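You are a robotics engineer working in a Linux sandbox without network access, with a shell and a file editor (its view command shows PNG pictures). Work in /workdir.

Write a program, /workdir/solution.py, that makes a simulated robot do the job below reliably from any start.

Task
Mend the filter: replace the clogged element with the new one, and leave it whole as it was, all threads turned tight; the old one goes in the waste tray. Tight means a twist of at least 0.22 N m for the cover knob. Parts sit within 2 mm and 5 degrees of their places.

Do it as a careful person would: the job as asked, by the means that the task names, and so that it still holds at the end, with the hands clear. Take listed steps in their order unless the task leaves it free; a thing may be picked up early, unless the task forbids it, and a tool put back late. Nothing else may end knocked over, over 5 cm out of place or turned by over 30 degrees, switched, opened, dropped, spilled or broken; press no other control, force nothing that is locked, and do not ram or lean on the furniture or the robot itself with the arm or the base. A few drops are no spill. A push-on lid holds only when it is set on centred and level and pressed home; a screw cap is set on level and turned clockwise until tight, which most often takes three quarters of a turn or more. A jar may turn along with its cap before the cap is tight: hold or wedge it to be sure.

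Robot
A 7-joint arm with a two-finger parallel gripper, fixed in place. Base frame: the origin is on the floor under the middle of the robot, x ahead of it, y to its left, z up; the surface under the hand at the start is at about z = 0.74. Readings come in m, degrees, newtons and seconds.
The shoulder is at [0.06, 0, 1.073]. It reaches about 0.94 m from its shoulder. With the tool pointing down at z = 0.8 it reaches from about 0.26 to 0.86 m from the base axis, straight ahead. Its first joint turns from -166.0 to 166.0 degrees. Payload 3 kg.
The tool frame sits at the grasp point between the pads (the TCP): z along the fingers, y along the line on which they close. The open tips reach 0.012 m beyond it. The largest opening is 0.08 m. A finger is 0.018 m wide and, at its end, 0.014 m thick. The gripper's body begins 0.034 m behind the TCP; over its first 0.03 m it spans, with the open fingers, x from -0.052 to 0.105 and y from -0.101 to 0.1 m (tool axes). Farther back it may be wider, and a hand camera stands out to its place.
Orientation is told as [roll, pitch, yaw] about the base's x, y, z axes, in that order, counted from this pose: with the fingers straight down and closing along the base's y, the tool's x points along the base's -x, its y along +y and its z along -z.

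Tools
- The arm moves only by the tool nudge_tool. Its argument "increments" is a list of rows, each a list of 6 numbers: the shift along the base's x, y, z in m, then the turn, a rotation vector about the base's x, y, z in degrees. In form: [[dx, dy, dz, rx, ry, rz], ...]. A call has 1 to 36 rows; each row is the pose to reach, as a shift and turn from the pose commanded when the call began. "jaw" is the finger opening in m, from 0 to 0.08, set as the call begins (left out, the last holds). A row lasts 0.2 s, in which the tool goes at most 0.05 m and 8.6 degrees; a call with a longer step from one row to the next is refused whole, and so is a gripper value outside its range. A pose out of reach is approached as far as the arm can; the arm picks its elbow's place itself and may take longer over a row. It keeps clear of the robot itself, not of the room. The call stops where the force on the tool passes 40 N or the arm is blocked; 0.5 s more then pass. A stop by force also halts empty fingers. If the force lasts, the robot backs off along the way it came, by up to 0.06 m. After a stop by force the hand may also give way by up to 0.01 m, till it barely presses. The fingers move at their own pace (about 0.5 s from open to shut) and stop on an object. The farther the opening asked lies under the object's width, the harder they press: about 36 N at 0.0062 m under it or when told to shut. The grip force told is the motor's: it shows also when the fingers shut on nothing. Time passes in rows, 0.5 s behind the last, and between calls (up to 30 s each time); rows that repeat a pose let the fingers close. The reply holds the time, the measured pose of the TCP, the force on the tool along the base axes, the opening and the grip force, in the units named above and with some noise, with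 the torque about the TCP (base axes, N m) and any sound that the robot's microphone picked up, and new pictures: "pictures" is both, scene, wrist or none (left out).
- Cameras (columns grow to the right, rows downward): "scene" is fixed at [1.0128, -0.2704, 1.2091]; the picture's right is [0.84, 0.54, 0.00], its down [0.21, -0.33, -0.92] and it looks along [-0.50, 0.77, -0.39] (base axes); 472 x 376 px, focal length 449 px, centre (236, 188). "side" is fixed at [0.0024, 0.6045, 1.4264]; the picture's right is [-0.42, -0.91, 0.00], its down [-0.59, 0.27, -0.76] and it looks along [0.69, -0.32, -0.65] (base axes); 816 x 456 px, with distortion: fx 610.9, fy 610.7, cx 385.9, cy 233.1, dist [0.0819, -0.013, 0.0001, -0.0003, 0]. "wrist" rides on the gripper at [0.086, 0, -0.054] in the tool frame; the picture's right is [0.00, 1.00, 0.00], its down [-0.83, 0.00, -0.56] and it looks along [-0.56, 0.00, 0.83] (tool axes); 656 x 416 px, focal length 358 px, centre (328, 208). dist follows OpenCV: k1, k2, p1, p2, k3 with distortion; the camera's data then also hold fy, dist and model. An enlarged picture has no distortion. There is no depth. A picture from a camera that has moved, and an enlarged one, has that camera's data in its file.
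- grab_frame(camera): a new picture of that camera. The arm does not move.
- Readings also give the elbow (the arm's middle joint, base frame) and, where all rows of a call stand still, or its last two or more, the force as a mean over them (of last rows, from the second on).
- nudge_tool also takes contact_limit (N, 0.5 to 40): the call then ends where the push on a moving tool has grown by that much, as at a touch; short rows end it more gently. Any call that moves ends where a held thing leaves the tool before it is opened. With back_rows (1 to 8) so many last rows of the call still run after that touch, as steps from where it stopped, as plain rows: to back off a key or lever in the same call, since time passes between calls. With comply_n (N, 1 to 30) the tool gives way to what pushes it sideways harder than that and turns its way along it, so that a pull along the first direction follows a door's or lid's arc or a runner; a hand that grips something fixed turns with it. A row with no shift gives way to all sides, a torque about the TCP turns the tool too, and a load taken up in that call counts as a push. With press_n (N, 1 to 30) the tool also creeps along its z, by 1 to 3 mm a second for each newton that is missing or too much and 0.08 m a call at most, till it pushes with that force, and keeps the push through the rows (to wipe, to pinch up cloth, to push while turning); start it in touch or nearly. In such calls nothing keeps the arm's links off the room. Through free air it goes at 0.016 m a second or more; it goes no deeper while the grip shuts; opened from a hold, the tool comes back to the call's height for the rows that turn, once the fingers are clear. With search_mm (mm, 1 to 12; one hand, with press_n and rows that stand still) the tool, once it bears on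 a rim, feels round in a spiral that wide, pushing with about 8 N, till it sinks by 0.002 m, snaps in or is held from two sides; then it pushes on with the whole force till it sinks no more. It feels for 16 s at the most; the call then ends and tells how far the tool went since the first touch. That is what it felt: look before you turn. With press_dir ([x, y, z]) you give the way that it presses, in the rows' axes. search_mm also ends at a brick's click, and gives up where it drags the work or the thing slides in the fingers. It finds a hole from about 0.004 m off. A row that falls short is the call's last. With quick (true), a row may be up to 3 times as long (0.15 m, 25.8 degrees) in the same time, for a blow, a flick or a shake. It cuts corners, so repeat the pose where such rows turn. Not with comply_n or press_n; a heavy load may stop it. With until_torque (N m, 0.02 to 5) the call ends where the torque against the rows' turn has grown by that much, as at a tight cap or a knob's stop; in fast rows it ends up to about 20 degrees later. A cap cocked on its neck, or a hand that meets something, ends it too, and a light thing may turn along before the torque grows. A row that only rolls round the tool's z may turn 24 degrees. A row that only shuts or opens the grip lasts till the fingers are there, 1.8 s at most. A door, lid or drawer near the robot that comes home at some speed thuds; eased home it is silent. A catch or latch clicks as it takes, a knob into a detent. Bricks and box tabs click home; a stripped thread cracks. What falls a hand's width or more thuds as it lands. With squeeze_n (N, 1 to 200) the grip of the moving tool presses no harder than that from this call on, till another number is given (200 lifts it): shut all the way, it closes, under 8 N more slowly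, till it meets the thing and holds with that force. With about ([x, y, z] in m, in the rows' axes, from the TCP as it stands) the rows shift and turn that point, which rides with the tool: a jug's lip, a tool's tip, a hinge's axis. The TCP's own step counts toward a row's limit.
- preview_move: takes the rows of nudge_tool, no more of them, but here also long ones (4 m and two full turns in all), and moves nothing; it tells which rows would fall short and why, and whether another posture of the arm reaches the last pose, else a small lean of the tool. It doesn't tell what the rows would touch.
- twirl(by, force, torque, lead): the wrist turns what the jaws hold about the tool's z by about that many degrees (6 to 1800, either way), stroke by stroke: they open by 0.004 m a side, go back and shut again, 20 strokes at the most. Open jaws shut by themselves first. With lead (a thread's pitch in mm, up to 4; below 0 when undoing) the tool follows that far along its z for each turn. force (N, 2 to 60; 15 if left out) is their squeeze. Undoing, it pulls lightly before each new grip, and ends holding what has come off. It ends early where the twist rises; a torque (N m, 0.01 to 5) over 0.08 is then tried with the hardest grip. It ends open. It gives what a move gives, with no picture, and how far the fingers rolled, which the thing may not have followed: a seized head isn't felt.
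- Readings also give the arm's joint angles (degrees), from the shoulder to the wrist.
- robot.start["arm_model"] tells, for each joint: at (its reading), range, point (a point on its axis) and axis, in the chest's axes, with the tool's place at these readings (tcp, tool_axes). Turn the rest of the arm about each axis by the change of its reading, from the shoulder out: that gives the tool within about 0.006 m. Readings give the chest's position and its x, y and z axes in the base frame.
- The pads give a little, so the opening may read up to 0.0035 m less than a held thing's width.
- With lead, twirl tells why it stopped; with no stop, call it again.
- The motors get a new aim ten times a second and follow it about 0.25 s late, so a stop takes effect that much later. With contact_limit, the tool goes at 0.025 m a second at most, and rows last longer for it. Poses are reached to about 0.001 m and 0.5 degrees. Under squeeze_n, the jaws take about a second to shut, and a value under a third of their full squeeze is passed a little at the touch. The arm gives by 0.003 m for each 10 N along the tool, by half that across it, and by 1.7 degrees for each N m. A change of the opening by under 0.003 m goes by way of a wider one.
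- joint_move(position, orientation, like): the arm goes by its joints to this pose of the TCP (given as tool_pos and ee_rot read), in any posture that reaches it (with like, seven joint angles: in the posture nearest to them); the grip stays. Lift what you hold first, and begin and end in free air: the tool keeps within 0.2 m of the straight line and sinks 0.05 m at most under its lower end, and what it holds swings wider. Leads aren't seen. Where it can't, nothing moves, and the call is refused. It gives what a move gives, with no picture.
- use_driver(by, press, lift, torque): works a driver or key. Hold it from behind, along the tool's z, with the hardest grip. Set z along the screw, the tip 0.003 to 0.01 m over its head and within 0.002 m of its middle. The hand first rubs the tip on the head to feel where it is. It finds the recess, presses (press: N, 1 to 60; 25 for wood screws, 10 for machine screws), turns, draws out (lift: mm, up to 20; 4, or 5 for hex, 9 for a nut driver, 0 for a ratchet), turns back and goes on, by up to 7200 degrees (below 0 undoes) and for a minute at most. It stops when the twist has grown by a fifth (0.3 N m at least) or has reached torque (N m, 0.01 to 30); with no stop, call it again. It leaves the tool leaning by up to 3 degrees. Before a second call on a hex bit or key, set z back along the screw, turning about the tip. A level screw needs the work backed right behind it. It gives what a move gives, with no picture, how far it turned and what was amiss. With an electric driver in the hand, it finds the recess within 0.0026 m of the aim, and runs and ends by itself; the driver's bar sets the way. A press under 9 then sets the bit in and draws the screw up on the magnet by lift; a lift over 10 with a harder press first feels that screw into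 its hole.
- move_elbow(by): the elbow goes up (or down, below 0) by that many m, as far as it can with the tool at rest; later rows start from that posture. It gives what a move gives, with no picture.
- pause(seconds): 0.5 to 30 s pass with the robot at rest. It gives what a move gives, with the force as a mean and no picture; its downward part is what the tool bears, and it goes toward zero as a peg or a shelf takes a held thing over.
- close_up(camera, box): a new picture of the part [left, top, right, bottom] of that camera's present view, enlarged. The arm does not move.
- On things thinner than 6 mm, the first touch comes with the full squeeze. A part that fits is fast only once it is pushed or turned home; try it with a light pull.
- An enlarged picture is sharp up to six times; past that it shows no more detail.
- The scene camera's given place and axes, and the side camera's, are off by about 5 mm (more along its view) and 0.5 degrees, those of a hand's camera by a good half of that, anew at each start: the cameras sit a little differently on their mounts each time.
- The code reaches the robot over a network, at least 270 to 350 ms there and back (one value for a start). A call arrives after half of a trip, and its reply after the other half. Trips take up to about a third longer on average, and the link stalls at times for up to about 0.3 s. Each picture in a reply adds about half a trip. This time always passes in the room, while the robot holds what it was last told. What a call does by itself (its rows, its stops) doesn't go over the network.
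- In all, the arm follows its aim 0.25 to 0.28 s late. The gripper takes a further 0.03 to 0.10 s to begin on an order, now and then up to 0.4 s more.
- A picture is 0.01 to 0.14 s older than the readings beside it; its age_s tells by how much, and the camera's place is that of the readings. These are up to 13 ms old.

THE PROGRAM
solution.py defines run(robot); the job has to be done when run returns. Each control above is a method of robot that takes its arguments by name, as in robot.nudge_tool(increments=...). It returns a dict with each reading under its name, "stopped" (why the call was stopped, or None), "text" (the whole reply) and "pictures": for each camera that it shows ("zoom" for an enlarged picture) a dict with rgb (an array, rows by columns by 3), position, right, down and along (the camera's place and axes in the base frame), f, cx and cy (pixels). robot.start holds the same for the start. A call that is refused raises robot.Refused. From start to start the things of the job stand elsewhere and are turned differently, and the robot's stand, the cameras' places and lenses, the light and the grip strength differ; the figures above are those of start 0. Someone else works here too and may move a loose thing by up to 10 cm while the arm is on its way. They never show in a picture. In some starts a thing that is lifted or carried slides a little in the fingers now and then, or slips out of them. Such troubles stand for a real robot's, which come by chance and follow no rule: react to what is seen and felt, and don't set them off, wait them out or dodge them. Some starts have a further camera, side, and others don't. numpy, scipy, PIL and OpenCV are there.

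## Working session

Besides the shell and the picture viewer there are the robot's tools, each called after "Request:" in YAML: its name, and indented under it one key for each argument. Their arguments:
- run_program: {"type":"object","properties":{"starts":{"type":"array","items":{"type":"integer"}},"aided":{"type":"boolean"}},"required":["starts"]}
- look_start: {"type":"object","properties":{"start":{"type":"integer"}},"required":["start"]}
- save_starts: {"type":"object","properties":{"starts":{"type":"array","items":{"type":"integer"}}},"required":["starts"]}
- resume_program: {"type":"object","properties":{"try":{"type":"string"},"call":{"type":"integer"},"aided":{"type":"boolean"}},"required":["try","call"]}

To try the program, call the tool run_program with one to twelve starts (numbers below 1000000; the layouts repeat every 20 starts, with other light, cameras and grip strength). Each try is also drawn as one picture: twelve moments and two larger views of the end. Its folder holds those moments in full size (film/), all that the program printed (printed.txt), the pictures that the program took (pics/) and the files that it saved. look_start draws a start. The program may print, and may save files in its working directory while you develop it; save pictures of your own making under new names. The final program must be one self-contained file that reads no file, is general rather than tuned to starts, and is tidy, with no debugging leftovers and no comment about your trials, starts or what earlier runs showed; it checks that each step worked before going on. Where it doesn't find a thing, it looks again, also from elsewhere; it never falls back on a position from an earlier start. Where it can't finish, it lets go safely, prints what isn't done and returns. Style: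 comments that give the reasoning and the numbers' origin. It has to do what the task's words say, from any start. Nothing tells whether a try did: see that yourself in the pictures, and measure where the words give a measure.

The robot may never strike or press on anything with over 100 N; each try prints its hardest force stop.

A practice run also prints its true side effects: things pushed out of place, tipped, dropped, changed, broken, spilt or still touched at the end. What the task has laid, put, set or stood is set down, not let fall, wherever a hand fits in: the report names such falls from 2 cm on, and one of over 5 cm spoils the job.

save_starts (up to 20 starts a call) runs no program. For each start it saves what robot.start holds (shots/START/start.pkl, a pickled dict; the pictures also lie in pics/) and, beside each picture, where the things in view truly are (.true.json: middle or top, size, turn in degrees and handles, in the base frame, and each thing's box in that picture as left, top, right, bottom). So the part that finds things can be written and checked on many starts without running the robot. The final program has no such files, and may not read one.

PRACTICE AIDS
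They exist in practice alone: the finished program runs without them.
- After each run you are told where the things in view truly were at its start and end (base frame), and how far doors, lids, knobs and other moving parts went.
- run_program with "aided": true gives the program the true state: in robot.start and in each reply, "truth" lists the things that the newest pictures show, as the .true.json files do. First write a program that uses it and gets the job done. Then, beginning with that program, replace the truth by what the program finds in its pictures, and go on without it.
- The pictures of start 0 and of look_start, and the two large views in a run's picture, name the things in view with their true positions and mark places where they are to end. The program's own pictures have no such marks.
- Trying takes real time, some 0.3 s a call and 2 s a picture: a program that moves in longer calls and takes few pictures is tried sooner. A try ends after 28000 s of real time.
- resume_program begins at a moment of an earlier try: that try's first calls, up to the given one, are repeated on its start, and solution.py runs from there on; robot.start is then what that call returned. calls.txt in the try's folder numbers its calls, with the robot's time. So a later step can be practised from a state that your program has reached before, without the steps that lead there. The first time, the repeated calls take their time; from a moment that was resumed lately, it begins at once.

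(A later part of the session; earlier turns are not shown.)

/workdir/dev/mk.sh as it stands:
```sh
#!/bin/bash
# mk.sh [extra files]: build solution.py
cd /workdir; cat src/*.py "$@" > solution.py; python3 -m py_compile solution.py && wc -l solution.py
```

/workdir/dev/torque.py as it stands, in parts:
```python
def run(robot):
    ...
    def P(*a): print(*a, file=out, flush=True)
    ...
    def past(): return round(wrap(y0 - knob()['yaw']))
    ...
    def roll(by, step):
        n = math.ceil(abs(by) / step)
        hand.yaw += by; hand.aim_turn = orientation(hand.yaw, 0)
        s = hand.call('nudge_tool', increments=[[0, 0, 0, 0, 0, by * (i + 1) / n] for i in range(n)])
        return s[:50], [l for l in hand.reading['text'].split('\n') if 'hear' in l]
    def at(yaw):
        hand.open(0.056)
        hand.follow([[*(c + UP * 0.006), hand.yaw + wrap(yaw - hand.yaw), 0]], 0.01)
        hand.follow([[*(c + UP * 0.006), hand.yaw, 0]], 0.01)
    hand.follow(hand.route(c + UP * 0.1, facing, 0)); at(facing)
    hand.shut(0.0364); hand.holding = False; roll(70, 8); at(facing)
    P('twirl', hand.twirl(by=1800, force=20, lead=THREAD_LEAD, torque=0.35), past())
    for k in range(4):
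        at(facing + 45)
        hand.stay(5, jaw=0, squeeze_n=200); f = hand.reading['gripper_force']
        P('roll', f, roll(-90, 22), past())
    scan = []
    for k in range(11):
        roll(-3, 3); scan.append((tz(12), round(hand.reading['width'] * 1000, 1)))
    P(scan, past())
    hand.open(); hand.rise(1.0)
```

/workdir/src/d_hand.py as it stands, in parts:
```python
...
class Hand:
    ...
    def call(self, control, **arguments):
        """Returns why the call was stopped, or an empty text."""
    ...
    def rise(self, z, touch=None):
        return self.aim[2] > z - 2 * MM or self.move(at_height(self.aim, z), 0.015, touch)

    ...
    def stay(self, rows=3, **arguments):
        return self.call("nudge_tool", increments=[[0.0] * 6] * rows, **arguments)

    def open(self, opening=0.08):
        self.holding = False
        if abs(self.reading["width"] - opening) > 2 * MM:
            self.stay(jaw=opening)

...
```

Request:
run_program:
  starts: [0,2,3,6,7,8,10,13,16,19,35,41]
  aided: true

```text
start 0: the program ran to its end; ended at 270 s after 182 calls; force stops 1, the hardest at 40 N; side effects: none; picture: runs/026_start0/film.png
truly, at the start (base frame, m): new element middle [0.515, 0.569, 0.763], turned -135.0 degrees; filter cover middle [0.559, 0.417, 0.794], turned -45.0 degrees; cover knob middle [0.559, 0.417, 0.833], turned -45.0 degrees; waste tray inside top [0.696, 0.263, 0.744], turned -63.0 degrees
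truly, at the end (base frame, m): new element middle [0.515, 0.569, 0.763], turned -135.0 degrees; filter cover middle [0.559, 0.417, 0.794], turned -45.0 degrees; cover knob middle [0.559, 0.417, 0.833], turned -86.0 degrees; waste tray inside top [0.696, 0.263, 0.744], turned -63.0 degrees; waste tray middle [0.696, 0.263, 0.755], turned -63.0 degrees; filter leaflet middle [0.854, 0.537, 0.873], turned -43.0 degrees

start 2: the program ran to its end; ended at 287 s after 182 calls; force stops 0; side effects: none; picture: runs/026_start2/film.png
truly, at the start (base frame, m): new element middle [0.166, 0.555, 0.763], turned 87.0 degrees; filter cover middle [0.488, 0.417, 0.794], turned -45.0 degrees; cover knob middle [0.488, 0.417, 0.833], turned -45.0 degrees; waste tray inside top [0.661, 0.2, 0.744], turned -61.0 degrees
truly, at the end (base frame, m): new element middle [0.166, 0.555, 0.763], turned 87.0 degrees; filter cover middle [0.488, 0.417, 0.794], turned -45.0 degrees; cover knob middle [0.488, 0.417, 0.833], turned -84.0 degrees; waste tray inside top [0.661, 0.2, 0.744], turned -61.0 degrees; filter leaflet middle [0.62, 0.629, 0.873], turned -54.0 degrees; waste tray middle [0.661, 0.2, 0.755], turned -61.0 degrees

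start 3: the program ran to its end; ended at 279 s after 182 calls; force stops 1, the hardest at 40 N; side effects: none; picture: runs/026_start3/film.png
truly, at the start (base frame, m): new element middle [0.574, 0.167, 0.763], turned 96.0 degrees; filter cover middle [0.59, -0.05, 0.794], turned -90.0 degrees; cover knob middle [0.59, -0.05, 0.833], turned -90.0 degrees; waste tray inside top [0.66, -0.381, 0.744], turned -59.0 degrees
truly, at the end (base frame, m): new element middle [0.574, 0.167, 0.763], turned 96.0 degrees; filter cover middle [0.59, -0.05, 0.794], turned -90.0 degrees; cover knob middle [0.59, -0.05, 0.833], turned -129.0 degrees; waste tray inside top [0.66, -0.381, 0.744], turned -59.0 degrees; filter leaflet middle [0.911, -0.007, 0.873], turned -89.0 degrees; waste tray middle [0.66, -0.381, 0.755], turned -59.0 degrees

start 6: the program ran to its end; ended at 289 s after 182 calls; force stops 3, the hardest at 40 N; side effects: none; picture: runs/026_start6/film.png
truly, at the start (base frame, m): new element middle [0.706, 0.005, 0.763], turned 54.0 degrees; filter cover middle [0.59, -0.15, 0.794], turned -90.0 degrees; cover knob middle [0.59, -0.15, 0.833], turned -90.0 degrees; waste tray inside top [0.544, -0.357, 0.744], turned -64.0 degrees; waste tray middle [0.544, -0.357, 0.755], turned -64.0 degrees
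truly, at the end (base frame, m): new element middle [0.706, 0.005, 0.763], turned 54.0 degrees; filter cover middle [0.59, -0.15, 0.794], turned -90.0 degrees; cover knob middle [0.59, -0.15, 0.833], turned -133.0 degrees; waste tray inside top [0.544, -0.357, 0.744], turned -64.0 degrees; filter leaflet middle [0.859, -0.206, 0.873], turned -88.0 degrees; waste tray middle [0.544, -0.357, 0.755], turned -64.0 degrees

start 7: the program ran to its end; ended at 279 s after 182 calls; force stops 1, the hardest at 40 N; side effects: none; picture: runs/026_start7/film.png
truly, at the start (base frame, m): new element middle [0.598, 0.082, 0.763], turned 167.0 degrees; filter cover middle [0.59, -0.1, 0.794], turned -90.0 degrees; cover knob middle [0.59, -0.1, 0.833], turned -90.0 degrees; waste tray inside top [0.591, -0.32, 0.744], turned -121.0 degrees; waste tray middle [0.591, -0.32, 0.755], turned -121.0 degrees
truly, at the end (base frame, m): new element middle [0.598, 0.082, 0.763], turned 167.0 degrees; filter cover middle [0.59, -0.1, 0.794], turned -90.0 degrees; cover knob middle [0.59, -0.1, 0.833], turned -128.0 degrees; waste tray inside top [0.591, -0.32, 0.744], turned -121.0 degrees; waste tray middle [0.591, -0.32, 0.755], turned -121.0 degrees; filter leaflet middle [0.936, -0.136, 0.873], turned -91.0 degrees

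start 8: the program ran to its end; ended at 273 s after 182 calls; force stops 1, the hardest at 40 N; side effects: none; picture: runs/026_start8/film.png
truly, at the start (base frame, m): new element middle [0.718, 0.352, 0.763], turned 90.0 degrees; filter cover middle [0.59, 0.0, 0.794], turned -90.0 degrees; cover knob middle [0.59, 0.0, 0.833], turned -90.0 degrees; waste tray inside top [0.547, -0.326, 0.744], turned -104.0 degrees; waste tray middle [0.547, -0.326, 0.755], turned -104.0 degrees
truly, at the end (base frame, m): new element middle [0.718, 0.352, 0.763], turned 90.0 degrees; filter cover middle [0.59, 0.0, 0.794], turned -90.0 degrees; cover knob middle [0.59, 0.0, 0.833], turned -135.0 degrees; waste tray inside top [0.547, -0.326, 0.744], turned -104.0 degrees; filter leaflet middle [0.913, -0.079, 0.873], turned -100.0 degrees; waste tray middle [0.547, -0.326, 0.755], turned -104.0 degrees

start 10: the program ran to its end; ended at 268 s after 182 calls; force stops 0; side effects: none; picture: runs/026_start10/film.png
truly, at the start (base frame, m): new element middle [0.39, 0.612, 0.763], turned 103.0 degrees; filter cover middle [0.488, 0.488, 0.794], turned -45.0 degrees; cover knob middle [0.488, 0.488, 0.833], turned -45.0 degrees; waste tray inside top [0.655, 0.227, 0.744], turned -47.0 degrees
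truly, at the end (base frame, m): new element middle [0.39, 0.612, 0.763], turned 103.0 degrees; filter cover middle [0.488, 0.488, 0.794], turned -45.0 degrees; cover knob middle [0.488, 0.488, 0.833], turned -91.0 degrees; waste tray inside top [0.655, 0.227, 0.744], turned -47.0 degrees; filter leaflet middle [0.598, 0.732, 0.873], turned -33.0 degrees; waste tray middle [0.655, 0.227, 0.755], turned -47.0 degrees

start 13: the program ran to its end; ended at 281 s after 182 calls; force stops 0; side effects: none; picture: runs/026_start13/film.png
truly, at the start (base frame, m): new element middle [0.041, 0.622, 0.763], turned -176.0 degrees; filter cover middle [0.2, 0.59, 0.794], turned 0.0 degrees; cover knob middle [0.2, 0.59, 0.833], turned 0.0 degrees; waste tray inside top [0.505, 0.595, 0.744], turned 32.0 degrees
truly, at the end (base frame, m): new element middle [0.041, 0.622, 0.763], turned -176.0 degrees; filter cover middle [0.2, 0.59, 0.794], turned 0.0 degrees; cover knob middle [0.2, 0.59, 0.833], turned -40.0 degrees; waste tray inside top [0.505, 0.595, 0.744], turned 32.0 degrees; filter leaflet middle [0.138, 0.892, 0.873], turned -3.0 degrees; waste tray middle [0.505, 0.595, 0.755], turned 32.0 degrees

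start 16: the program ran to its end; ended at 284 s after 182 calls; force stops 0; side effects: none; picture: runs/026_start16/film.png
truly, at the start (base frame, m): new element middle [0.053, 0.659, 0.763], turned 175.0 degrees; filter cover middle [0.2, 0.64, 0.794], turned 0.0 degrees; cover knob middle [0.2, 0.64, 0.833], turned 0.0 degrees; waste tray inside top [0.476, 0.64, 0.744], turned -13.0 degrees
truly, at the end (base frame, m): new element middle [0.053, 0.659, 0.763], turned 175.0 degrees; filter cover middle [0.2, 0.64, 0.794], turned 0.0 degrees; cover knob middle [0.2, 0.64, 0.833], turned -39.0 degrees; waste tray inside top [0.476, 0.64, 0.744], turned -13.0 degrees; filter leaflet middle [0.162, 0.96, 0.873], turned -12.0 degrees; waste tray middle [0.476, 0.64, 0.755], turned -13.0 degrees

start 19: the program ran to its end; ended at 268 s after 182 calls; force stops 1, the hardest at 40 N; side effects: none; picture: runs/026_start19/film.png
truly, at the start (base frame, m): new element middle [0.598, 0.224, 0.763], turned 1.0 degrees; filter cover middle [0.59, -0.05, 0.794], turned -90.0 degrees; cover knob middle [0.59, -0.05, 0.833], turned -90.0 degrees; waste tray inside top [0.637, -0.292, 0.744], turned -58.0 degrees; waste tray middle [0.637, -0.292, 0.755], turned -58.0 degrees
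truly, at the end (base frame, m): new element middle [0.598, 0.224, 0.763], turned 1.0 degrees; filter cover middle [0.59, -0.05, 0.794], turned -90.0 degrees; cover knob middle [0.59, -0.05, 0.833], turned -128.0 degrees; waste tray inside top [0.637, -0.292, 0.744], turned -58.0 degrees; filter leaflet middle [0.849, -0.128, 0.873], turned -88.0 degrees; waste tray middle [0.637, -0.292, 0.755], turned -58.0 degrees

start 35: the program ran to its end; ended at 282 s after 182 calls; force stops 0; side effects: none; picture: runs/026_start35/film.png
truly, at the start (base frame, m): new element middle [0.472, 0.41, 0.763], turned 32.0 degrees; filter cover middle [0.594, 0.453, 0.794], turned -45.0 degrees; cover knob middle [0.594, 0.453, 0.833], turned -45.0 degrees; waste tray inside top [0.826, 0.173, 0.744], turned -51.0 degrees
truly, at the end (base frame, m): new element middle [0.472, 0.41, 0.763], turned 32.0 degrees; filter cover middle [0.594, 0.453, 0.794], turned -45.0 degrees; cover knob middle [0.594, 0.453, 0.833], turned -86.0 degrees; waste tray inside top [0.826, 0.173, 0.744], turned -51.0 degrees; filter leaflet middle [0.794, 0.645, 0.873], turned -45.0 degrees; waste tray middle [0.826, 0.173, 0.755], turned -51.0 degrees

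start 41: the program ran to its end; ended at 272 s after 182 calls; force stops 0; side effects: none; picture: runs/026_start41/film.png
truly, at the start (base frame, m): new element middle [0.473, 0.144, 0.763], turned -168.0 degrees; filter cover middle [0.59, -0.05, 0.794], turned -90.0 degrees; cover knob middle [0.59, -0.05, 0.833], turned -90.0 degrees; waste tray inside top [0.578, -0.281, 0.744], turned -87.0 degrees; waste tray middle [0.578, -0.281, 0.755], turned -87.0 degrees
truly, at the end (base frame, m): new element middle [0.473, 0.144, 0.763], turned -168.0 degrees; filter cover middle [0.59, -0.05, 0.794], turned -90.0 degrees; cover knob middle [0.59, -0.05, 0.833], turned -132.0 degrees; waste tray inside top [0.578, -0.281, 0.744], turned -87.0 degrees; filter leaflet middle [0.841, 0.063, 0.873], turned -99.0 degrees; waste tray middle [0.578, -0.281, 0.755], turned -87.0 degrees
```

```bash
cd /workdir; for d in runs/026_*; do echo == $d; cut -c1-260 $d/log.txt; done
```

```text
== runs/026_start0
twirl the twist at the wrist rose to the torque asked for 21
roll 36.2 ('', []) 37
roll 36.0 ('', []) 39
roll 36.1 ('stopped in row 2: the force on the tool passed its', []) 39
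roll 36.3 ('', []) 41
[(-0.11, 35.5), (-0.14, 34.8), (-0.05, 34.3), (0.32, 34.6), (0.3, 34.9), (0.13, 35.3), (0.15, 35.5), (0.1, 35.5), (-0.03, 35.6), (-0.05, 35.6), (-0.06, 35.0)] 41
== runs/026_start10
twirl the twist at the wrist rose to the torque asked for 22
roll 42.8 ('', []) 39
roll 42.3 ('', []) 43
roll 41.9 ('', []) 45
roll 41.9 ('', []) 46
[(-0.02, 35.3), (-0.05, 35.3), (-0.28, 35.0), (-0.32, 34.4), (0.1, 34.9), (0.35, 34.6), (0.35, 35.0), (0.22, 35.2), (0.12, 35.6), (0.07, 35.6), (0.02, 35.4)] 46
== runs/026_start13
twirl the twist at the wrist rose to the torque asked for 24
roll 34.3 ('', []) 34
roll 33.9 ('', []) 36
roll 33.9 ('', []) 38
roll 34.1 ('', []) 40
[(-0.15, 34.9), (-0.11, 34.7), (0.06, 34.4), (0.27, 34.8), (0.24, 35.0), (0.2, 35.3), (0.15, 35.4), (0.02, 35.6), (-0.03, 35.4), (-0.06, 35.4), (-0.14, 35.2)] 40
== runs/026_start16
twirl the twist at the wrist rose to the torque asked for 22
roll 27.8 ('', []) 33
roll 28.0 ('', []) 36
roll 28.3 ('', []) 38
roll 27.8 ('', []) 39
[(-0.14, 34.9), (-0.18, 34.6), (0.18, 34.4), (0.23, 35.0), (0.21, 35.2), (0.11, 35.0), (0.08, 35.5), (0.08, 35.5), (-0.06, 35.5), (-0.02, 35.6), (-0.13, 35.0)] 39
== runs/026_start19
twirl the twist at the wrist rose to the torque asked for 21
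roll 28.7 ('', []) 33
roll 29.3 ('', []) 35
roll 29.1 ('stopped in row 4: the force on the tool passed its', []) 36
roll 29.0 ('', []) 38
[(-0.21, 34.9), (-0.14, 34.5), (0.39, 34.5), (0.26, 34.7), (0.15, 35.2), (0.17, 35.5), (-0.01, 35.9), (0.02, 35.9), (0.01, 35.9), (-0.05, 35.3), (-0.1, 34.6)] 38
== runs/026_start2
twirl the twist at the wrist rose to the torque asked for 21
roll 37.3 ('', []) 34
roll 36.8 ('', []) 37
roll 37.0 ('', []) 38
roll 37.6 ('', []) 40
[(-0.14, 35.2), (-0.12, 34.5), (0.1, 34.5), (0.26, 35.0), (0.27, 35.1), (0.17, 35.2), (0.13, 35.3), (0.06, 35.9), (0.02, 35.9), (-0.09, 35.4), (-0.15, 35.2)] 39
== runs/026_start3
twirl the twist at the wrist rose to the torque asked for 21
roll 30.2 ('', []) 33
roll 29.6 ('', []) 38
roll 30.0 ('', []) 38
roll 29.7 ('stopped in row 4: the force on the tool passed its', []) 38
[(0.17, 34.8), (0.26, 34.8), (0.21, 35.2), (0.12, 35.4), (0.14, 35.5), (0.0, 35.5), (-0.04, 35.5), (-0.09, 35.1), (-0.22, 34.9), (0.17, 34.5), (0.29, 34.7)] 39
== runs/026_start35
twirl the twist at the wrist rose to the torque asked for 22
roll 36.1 ('', []) 36
roll 36.1 ('', []) 40
roll 35.9 ('', []) 41
roll 35.5 ('', []) 42
[(-0.25, 35.1), (-0.14, 34.5), (0.07, 34.5), (0.32, 34.9), (0.32, 35.0), (0.2, 35.4), (0.07, 35.4), (0.07, 35.7), (-0.0, 35.7), (-0.1, 35.7), (-0.06, 34.9)] 41
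== runs/026_start41
twirl the twist at the wrist rose to the torque asked for 20
roll 30.2 ('', []) 38
roll 30.3 ('', []) 41
roll 30.1 ('', []) 42
roll 29.8 ('', []) 42
[(-0.06, 35.7), (-0.12, 35.0), (-0.17, 34.6), (0.14, 34.6), (0.22, 35.1), (0.22, 35.4), (0.2, 35.2), (0.09, 35.5), (0.04, 35.5), (-0.01, 35.5), (-0.09, 35.5)] 42
== runs/026_start6
twirl the twist at the wrist rose to the torque asked for 22
roll 38.9 ('', []) 41
roll 38.8 ('stopped in row 2: the force on the tool passed its', []) 41
roll 38.8 ('', []) 44
roll 39.2 ('stopped in row 2: the force on the tool passed its', []) 44
[(-0.19, 34.4), (0.19, 34.4), (0.27, 35.1), (0.2, 35.2), (0.25, 35.4), (0.13, 35.4), (0.11, 35.4), (0.02, 35.4), (-0.04, 35.3), (-0.15, 34.7), (-0.07, 34.3)] 43
== runs/026_start7
twirl the twist at the wrist rose to the torque asked for 21
roll 29.1 ('stopped in row 3: the force on the tool passed its', []) 28
roll 29.6 ('', []) 35
roll 30.0 ('', []) 37
roll 29.9 ('', []) 39
[(-0.14, 35.0), (-0.1, 34.6), (0.31, 34.6), (0.28, 34.9), (0.18, 35.3), (0.13, 35.5), (0.12, 35.5), (0.05, 35.5), (0.02, 35.5), (-0.05, 35.6), (-0.14, 35.0)] 38
== runs/026_start8
twirl the twist at the wrist rose to the torque asked for 22
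roll 42.4 ('', []) 40
roll 42.0 ('stopped in row 2: the force on the tool passed its', []) 40
roll 42.2 ('', []) 43
roll 42.0 ('', []) 45
[(-0.01, 35.4), (-0.16, 35.4), (-0.22, 35.0), (-0.12, 34.4), (0.3, 34.4), (0.35, 34.8), (0.25, 35.2), (0.17, 35.3), (0.14, 35.3), (0.05, 35.3), (-0.0, 35.3)] 45
```

```bash
cd /workdir; python3 - <<'E'
s=open('dev/torque.py').read()
i=s.index("    for k in range(4):")
s=s[:i]+'''    v = int(round(t['centre'][0] * 1e3 + t['centre'][1] * 1e3 + robot.start['pictures']['wrist']['f']))
    res = []
    for step in (8, 8, 8, 12, 12, 12, 16, 16, 16):
        at(facing + 45)
        hand.stay(5, jaw=0, squeeze_n=36); f = hand.reading['gripper_force']
        r = roll(-96, step)
        res.append((step, 'STOP' if r[0] else '', past(), *r[1]))
    P(f, res)
    at(facing + 45); hand.stay(5, jaw=0, squeeze_n=36)
    scan = []
    for k in range(45):
        roll(-2, 2); z = []
        while len(z) < 40 and (not z or np.mean(z) > 0.24 - 0.28 / math.sqrt(len(z))):
            hand.call('pause', seconds=0.5); z.append(hand.reading['ft_torque'][2])
        scan.append((len(z), round(float(np.mean(z)), 2)))
        if len(z) == 40 and np.mean(z) >= 0.24: break
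    P(scan, round(np.std(z), 2), past())
    hand.open(); hand.rise(1.0)
'''
open('dev/torque.py','w').write(s)
E
dev/mk.sh dev/torque.py
```

```text
1315 solution.py
```

Request:
run_program:
  starts: [0,3,6,7,8,9,16,19,15,41]
  aided: true

```text
start 0: the program ran to its end; ended at 241 s after 136 calls; force stops 0; side effects: none; picture: runs/027_start0/film.png
truly, at the start (base frame, m): new element middle [0.515, 0.569, 0.763], turned -135.0 degrees; filter cover middle [0.559, 0.417, 0.794], turned -45.0 degrees; cover knob middle [0.559, 0.417, 0.833], turned -45.0 degrees; waste tray inside top [0.696, 0.263, 0.744], turned -63.0 degrees
truly, at the end (base frame, m): new element middle [0.515, 0.569, 0.763], turned -135.0 degrees; filter cover middle [0.559, 0.417, 0.794], turned -45.0 degrees; cover knob middle [0.559, 0.417, 0.833], turned -89.0 degrees; waste tray inside top [0.696, 0.263, 0.744], turned -63.0 degrees; waste tray middle [0.696, 0.263, 0.755], turned -63.0 degrees; filter leaflet middle [0.854, 0.537, 0.873], turned -43.0 degrees

start 3: the program ran to its end; ended at 308 s after 186 calls; force stops 1, the hardest at 40 N; side effects: none; picture: runs/027_start3/film.png
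truly, at the start (base frame, m): new element middle [0.574, 0.167, 0.763], turned 96.0 degrees; filter cover middle [0.59, -0.05, 0.794], turned -90.0 degrees; cover knob middle [0.59, -0.05, 0.833], turned -90.0 degrees; waste tray inside top [0.66, -0.381, 0.744], turned -59.0 degrees
truly, at the end (base frame, m): new element middle [0.574, 0.167, 0.763], turned 96.0 degrees; filter cover middle [0.59, -0.05, 0.794], turned -90.0 degrees; cover knob middle [0.59, -0.05, 0.833], turned -130.0 degrees; waste tray inside top [0.66, -0.381, 0.744], turned -59.0 degrees; filter leaflet middle [0.911, -0.007, 0.873], turned -89.0 degrees; waste tray middle [0.66, -0.381, 0.755], turned -59.0 degrees

start 6: the program ran to its end; ended at 244 s after 138 calls; force stops 4, the hardest at 40 N; side effects: none; picture: runs/027_start6/film.png
truly, at the start (base frame, m): new element middle [0.706, 0.005, 0.763], turned 54.0 degrees; filter cover middle [0.59, -0.15, 0.794], turned -90.0 degrees; cover knob middle [0.59, -0.15, 0.833], turned -90.0 degrees; waste tray inside top [0.544, -0.357, 0.744], turned -64.0 degrees; waste tray middle [0.544, -0.357, 0.755], turned -64.0 degrees
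truly, at the end (base frame, m): new element middle [0.706, 0.005, 0.763], turned 54.0 degrees; filter cover middle [0.59, -0.15, 0.794], turned -90.0 degrees; cover knob middle [0.59, -0.15, 0.833], turned -134.0 degrees; waste tray inside top [0.544, -0.357, 0.744], turned -64.0 degrees; filter leaflet middle [0.859, -0.206, 0.873], turned -88.0 degrees; waste tray middle [0.544, -0.357, 0.755], turned -64.0 degrees

start 7: the program ran to its end; ended at 251 s after 141 calls; force stops 0; side effects: none; picture: runs/027_start7/film.png
truly, at the start (base frame, m): new element middle [0.598, 0.082, 0.763], turned 167.0 degrees; filter cover middle [0.59, -0.1, 0.794], turned -90.0 degrees; cover knob middle [0.59, -0.1, 0.833], turned -90.0 degrees; waste tray inside top [0.591, -0.32, 0.744], turned -121.0 degrees; waste tray middle [0.591, -0.32, 0.755], turned -121.0 degrees
truly, at the end (base frame, m): new element middle [0.598, 0.082, 0.763], turned 167.0 degrees; filter cover middle [0.59, -0.1, 0.794], turned -90.0 degrees; cover knob middle [0.59, -0.1, 0.833], turned -130.0 degrees; waste tray inside top [0.591, -0.32, 0.744], turned -121.0 degrees; waste tray middle [0.591, -0.32, 0.755], turned -121.0 degrees; filter leaflet middle [0.936, -0.136, 0.873], turned -91.0 degrees

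start 8: the program ran to its end; ended at 242 s after 137 calls; force stops 1, the hardest at 40 N; side effects: none; picture: runs/027_start8/film.png
truly, at the start (base frame, m): new element middle [0.718, 0.352, 0.763], turned 90.0 degrees; filter cover middle [0.59, 0.0, 0.794], turned -90.0 degrees; cover knob middle [0.59, 0.0, 0.833], turned -90.0 degrees; waste tray inside top [0.547, -0.326, 0.744], turned -104.0 degrees; waste tray middle [0.547, -0.326, 0.755], turned -104.0 degrees
truly, at the end (base frame, m): new element middle [0.718, 0.352, 0.763], turned 90.0 degrees; filter cover middle [0.59, 0.0, 0.794], turned -90.0 degrees; cover knob middle [0.59, 0.0, 0.833], turned -132.0 degrees; waste tray inside top [0.547, -0.326, 0.744], turned -104.0 degrees; filter leaflet middle [0.913, -0.079, 0.873], turned -100.0 degrees; waste tray middle [0.547, -0.326, 0.755], turned -104.0 degrees

start 9: the program ran to its end; ended at 636 s after 430 calls; force stops 1, the hardest at 40 N; side effects: none; picture: runs/027_start9/film.png
truly, at the start (base frame, m): new element middle [0.589, -0.021, 0.763], turned 63.0 degrees; filter cover middle [0.59, -0.2, 0.794], turned -90.0 degrees; cover knob middle [0.59, -0.2, 0.833], turned -90.0 degrees; waste tray inside top [0.62, -0.444, 0.744], turned -102.0 degrees; waste tray middle [0.62, -0.444, 0.755], turned -102.0 degrees
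truly, at the end (base frame, m): new element middle [0.589, -0.021, 0.763], turned 63.0 degrees; filter cover middle [0.59, -0.2, 0.794], turned -90.0 degrees; cover knob middle [0.59, -0.2, 0.833], turned -134.0 degrees; waste tray inside top [0.62, -0.444, 0.744], turned -102.0 degrees; filter leaflet middle [0.869, -0.132, 0.873], turned -108.0 degrees; waste tray middle [0.62, -0.444, 0.755], turned -102.0 degrees

start 16: the program ran to its end; ended at 241 s after 131 calls; force stops 0; side effects: none; picture: runs/027_start16/film.png
truly, at the start (base frame, m): new element middle [0.053, 0.659, 0.763], turned 175.0 degrees; filter cover middle [0.2, 0.64, 0.794], turned 0.0 degrees; cover knob middle [0.2, 0.64, 0.833], turned 0.0 degrees; waste tray inside top [0.476, 0.64, 0.744], turned -13.0 degrees
truly, at the end (base frame, m): new element middle [0.053, 0.659, 0.763], turned 175.0 degrees; filter cover middle [0.2, 0.64, 0.794], turned 0.0 degrees; cover knob middle [0.2, 0.64, 0.833], turned -40.0 degrees; waste tray inside top [0.476, 0.64, 0.744], turned -13.0 degrees; filter leaflet middle [0.162, 0.96, 0.873], turned -12.0 degrees; waste tray middle [0.476, 0.64, 0.755], turned -13.0 degrees

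start 19: the program ran to its end; ended at 822 s after 593 calls; force stops 1, the hardest at 40 N; side effects: none; picture: runs/027_start19/film.png
truly, at the start (base frame, m): new element middle [0.598, 0.224, 0.763], turned 1.0 degrees; filter cover middle [0.59, -0.05, 0.794], turned -90.0 degrees; cover knob middle [0.59, -0.05, 0.833], turned -90.0 degrees; waste tray inside top [0.637, -0.292, 0.744], turned -58.0 degrees; waste tray middle [0.637, -0.292, 0.755], turned -58.0 degrees
truly, at the end (base frame, m): new element middle [0.598, 0.224, 0.763], turned 1.0 degrees; filter cover middle [0.59, -0.05, 0.794], turned -90.0 degrees; cover knob middle [0.59, -0.05, 0.833], turned -134.0 degrees; waste tray inside top [0.637, -0.292, 0.744], turned -58.0 degrees; filter leaflet middle [0.849, -0.128, 0.873], turned -88.0 degrees; waste tray middle [0.637, -0.292, 0.755], turned -58.0 degrees

start 15: the program ran to its end; ended at 535 s after 357 calls; force stops 1, the hardest at 40 N; side effects: none; picture: runs/027_start15/film.png
truly, at the start (base frame, m): new element middle [0.472, 0.41, 0.763], turned 32.0 degrees; filter cover middle [0.594, 0.453, 0.794], turned -45.0 degrees; cover knob middle [0.594, 0.453, 0.833], turned -45.0 degrees; waste tray inside top [0.826, 0.173, 0.744], turned -51.0 degrees
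truly, at the end (base frame, m): new element middle [0.472, 0.41, 0.763], turned 32.0 degrees; filter cover middle [0.594, 0.453, 0.794], turned -45.0 degrees; cover knob middle [0.594, 0.453, 0.833], turned -89.0 degrees; waste tray inside top [0.826, 0.173, 0.744], turned -51.0 degrees; filter leaflet middle [0.794, 0.645, 0.873], turned -45.0 degrees; waste tray middle [0.826, 0.173, 0.755], turned -51.0 degrees

start 41: the program ran to its end; ended at 443 s after 294 calls; force stops 0; side effects: none; picture: runs/027_start41/film.png
truly, at the start (base frame, m): new element middle [0.473, 0.144, 0.763], turned -168.0 degrees; filter cover middle [0.59, -0.05, 0.794], turned -90.0 degrees; cover knob middle [0.59, -0.05, 0.833], turned -90.0 degrees; waste tray inside top [0.578, -0.281, 0.744], turned -87.0 degrees; waste tray middle [0.578, -0.281, 0.755], turned -87.0 degrees
truly, at the end (base frame, m): new element middle [0.473, 0.144, 0.763], turned -168.0 degrees; filter cover middle [0.59, -0.05, 0.794], turned -90.0 degrees; cover knob middle [0.59, -0.05, 0.833], turned -132.0 degrees; waste tray inside top [0.578, -0.281, 0.744], turned -87.0 degrees; filter leaflet middle [0.841, 0.063, 0.873], turned -99.0 degrees; waste tray middle [0.578, -0.281, 0.755], turned -87.0 degrees
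```

```bash
cd /workdir; for d in runs/027_*; do echo == $d; cut -c1-660 $d/log.txt | tr -d "'"; done
```

```text
== runs/027_start0
twirl the twist at the wrist rose to the torque asked for 22
36.0 [(8, , 33), (8, , 37), (8, , 37), (12, , 39), (12, , 40), (12, , 40), (16, , 42), (16, , 42), (16, , 44)]
[(2, 0.04), (1, -0.17), (2, -0.09), (3, 0.03), (1, -0.11), (2, -0.03), (4, 0.08), (40, 0.28)] 0.19 44
== runs/027_start15
twirl the twist at the wrist rose to the torque asked for 22
31.9 [(8, , 30), (8, , 35), (8, , 35), (12, , 36), (12, , 37), (12, , 38), (16, , 40), (16, , 40), (16, , 41)]
[(2, 0.02), (2, -0.12), (1, -0.07), (1, -0.1), (1, -0.27), (23, 0.18), (40, 0.23), (5, 0.09), (37, 0.19), (40, 0.2), (9, 0.12), (28, 0.18), (4, 0.07), (4, 0.08), (7, 0.12), (1, -0.06), (3, 0.01), (1, -0.06), (1, -0.16), (1, -0.15), (2, -0.13), (8, 0.12), (40, 0.32)] 0.22 44
== runs/027_start16
twirl the twist at the wrist rose to the torque asked for 21
28.0 [(8, , 31), (8, , 32), (8, , 33), (12, , 34), (12, , 35), (12, , 36), (16, , 38), (16, , 38), (16, , 39)]
[(4, 0.06), (1, -0.07), (1, -0.07), (2, -0.14), (4, 0.09), (40, 0.26)] 0.18 40
== runs/027_start19
twirl the twist at the wrist rose to the torque asked for 21
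28.7 [(8, , 30), (8, , 32), (8, , 33), (12, STOP, 33), (12, , 34), (12, , 35), (16, , 36), (16, , 37), (16, , 39)]
[(2, -0.05), (1, -0.05), (2, -0.1), (1, -0.15), (12, 0.15), (40, 0.24), (16, 0.17), (16, 0.16), (12, 0.15), (5, 0.07), (8, 0.13), (5, 0.09), (6, 0.11), (4, 0.08), (2, -0.01), (2, 0.03), (3, 0.03), (3, 0.01), (2, 0.0), (2, -0.02), (14, 0.15), (40, 0.23), (40, 0.2), (17, 0.17), (8, 0.13), (3, 0.04), (7, 0.13), (5, 0.1), (1, -0.06), (6, 0.12), (3, 0.05), (3, -0.03), (2, 0.01), (2, -0.09), (1, -0.09), (3, 0.02), (40, 0.22), (40, 0.23), (40, 0.21), (13, 0.16), (16, 0.17), (12, 0.15), (8, 0.13), (3, 0.04), (4, 0.08)] 0.17 44
== runs/027_start3
twirl the twist at the wrist rose to the torque asked for 21
29.8 [(8, , 30), (8, , 33), (8, , 34), (12, , 36), (12, , 37), (12, , 38), (16, , 40), (16, STOP, 40), (16, , 40)]
[(2, 0.01), (2, -0.01), (1, -0.11), (2, 0.01), (19, 0.17), (40, 0.24), (40, 0.31)] 0.12 40
== runs/027_start41
twirl the twist at the wrist rose to the torque asked for 20
29.7 [(8, , 29), (8, , 34), (8, , 35), (12, , 36), (12, , 37), (12, , 37), (16, , 38), (16, , 39), (16, , 40)]
[(2, -0.01), (1, -0.07), (1, -0.16), (1, -0.16), (6, 0.1), (40, 0.21), (40, 0.23), (16, 0.16), (5, 0.09), (4, 0.08), (3, -0.01), (13, 0.15), (3, 0.02), (4, 0.04), (5, 0.06), (1, -0.07), (3, -0.02), (2, 0.01), (2, -0.11), (1, -0.06), (6, 0.1), (40, 0.27)] 0.12 42
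== runs/027_start6
twirl the twist at the wrist rose to the torque asked for 23
38.6 [(8, , 39), (8, , 39), (8, , 39), (12, , 41), (12, , 42), (12, STOP, 42), (16, STOP, 42), (16, , 44), (16, STOP, 44)]
[(3, -0.02), (3, 0.03), (2, -0.11), (2, 0.04), (2, -0.07), (1, -0.06), (4, 0.03), (40, 0.26)] 0.16 44
== runs/027_start7
twirl the twist at the wrist rose to the torque asked for 22
30.3 [(8, , 31), (8, , 34), (8, , 34), (12, , 35), (12, , 36), (12, , 37), (16, , 39), (16, , 39), (16, , 40)]
[(2, 0.01), (1, -0.09), (2, -0.11), (2, -0.05), (15, 0.16), (40, 0.25)] 0.11 40
== runs/027_start8
twirl the twist at the wrist rose to the torque asked for 22
33.4 [(8, , 32), (8, , 36), (8, , 36), (12, , 37), (12, , 38), (12, , 38), (16, , 40), (16, STOP, 40), (16, , 41)]
[(4, 0.03), (2, -0.0), (1, -0.08), (1, -0.08), (1, -0.16), (8, 0.12), (40, 0.27)] 0.13 42
== runs/027_start9
twirl the twist at the wrist rose to the torque asked for 22
29.6 [(8, , 34), (8, , 34), (8, STOP, 35), (12, , 35), (12, , 37), (12, , 38), (16, , 40), (16, , 40), (16, , 40)]
[(3, 0.06), (1, -0.05), (2, -0.03), (2, -0.12), (2, -0.1), (8, 0.12), (40, 0.22), (4, 0.09), (35, 0.19), (16, 0.16), (7, 0.09), (4, 0.04), (3, 0.07), (4, 0.08), (3, 0.05), (5, 0.04), (1, -0.11), (1, -0.1), (2, -0.06), (2, -0.04), (5, 0.08), (3, 0.07), (25, 0.18), (40, 0.23), (14, 0.16), (6, 0.12), (4, 0.09), (7, 0.13), (9, 0.13), (1, -0.11), (3, 0.03), (2, -0.06), (2, 0.04), (1, -0.06), (1, -0.28), (1, -0.26), (10, 0.15), (40, 0.26)] 0.13 44
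```

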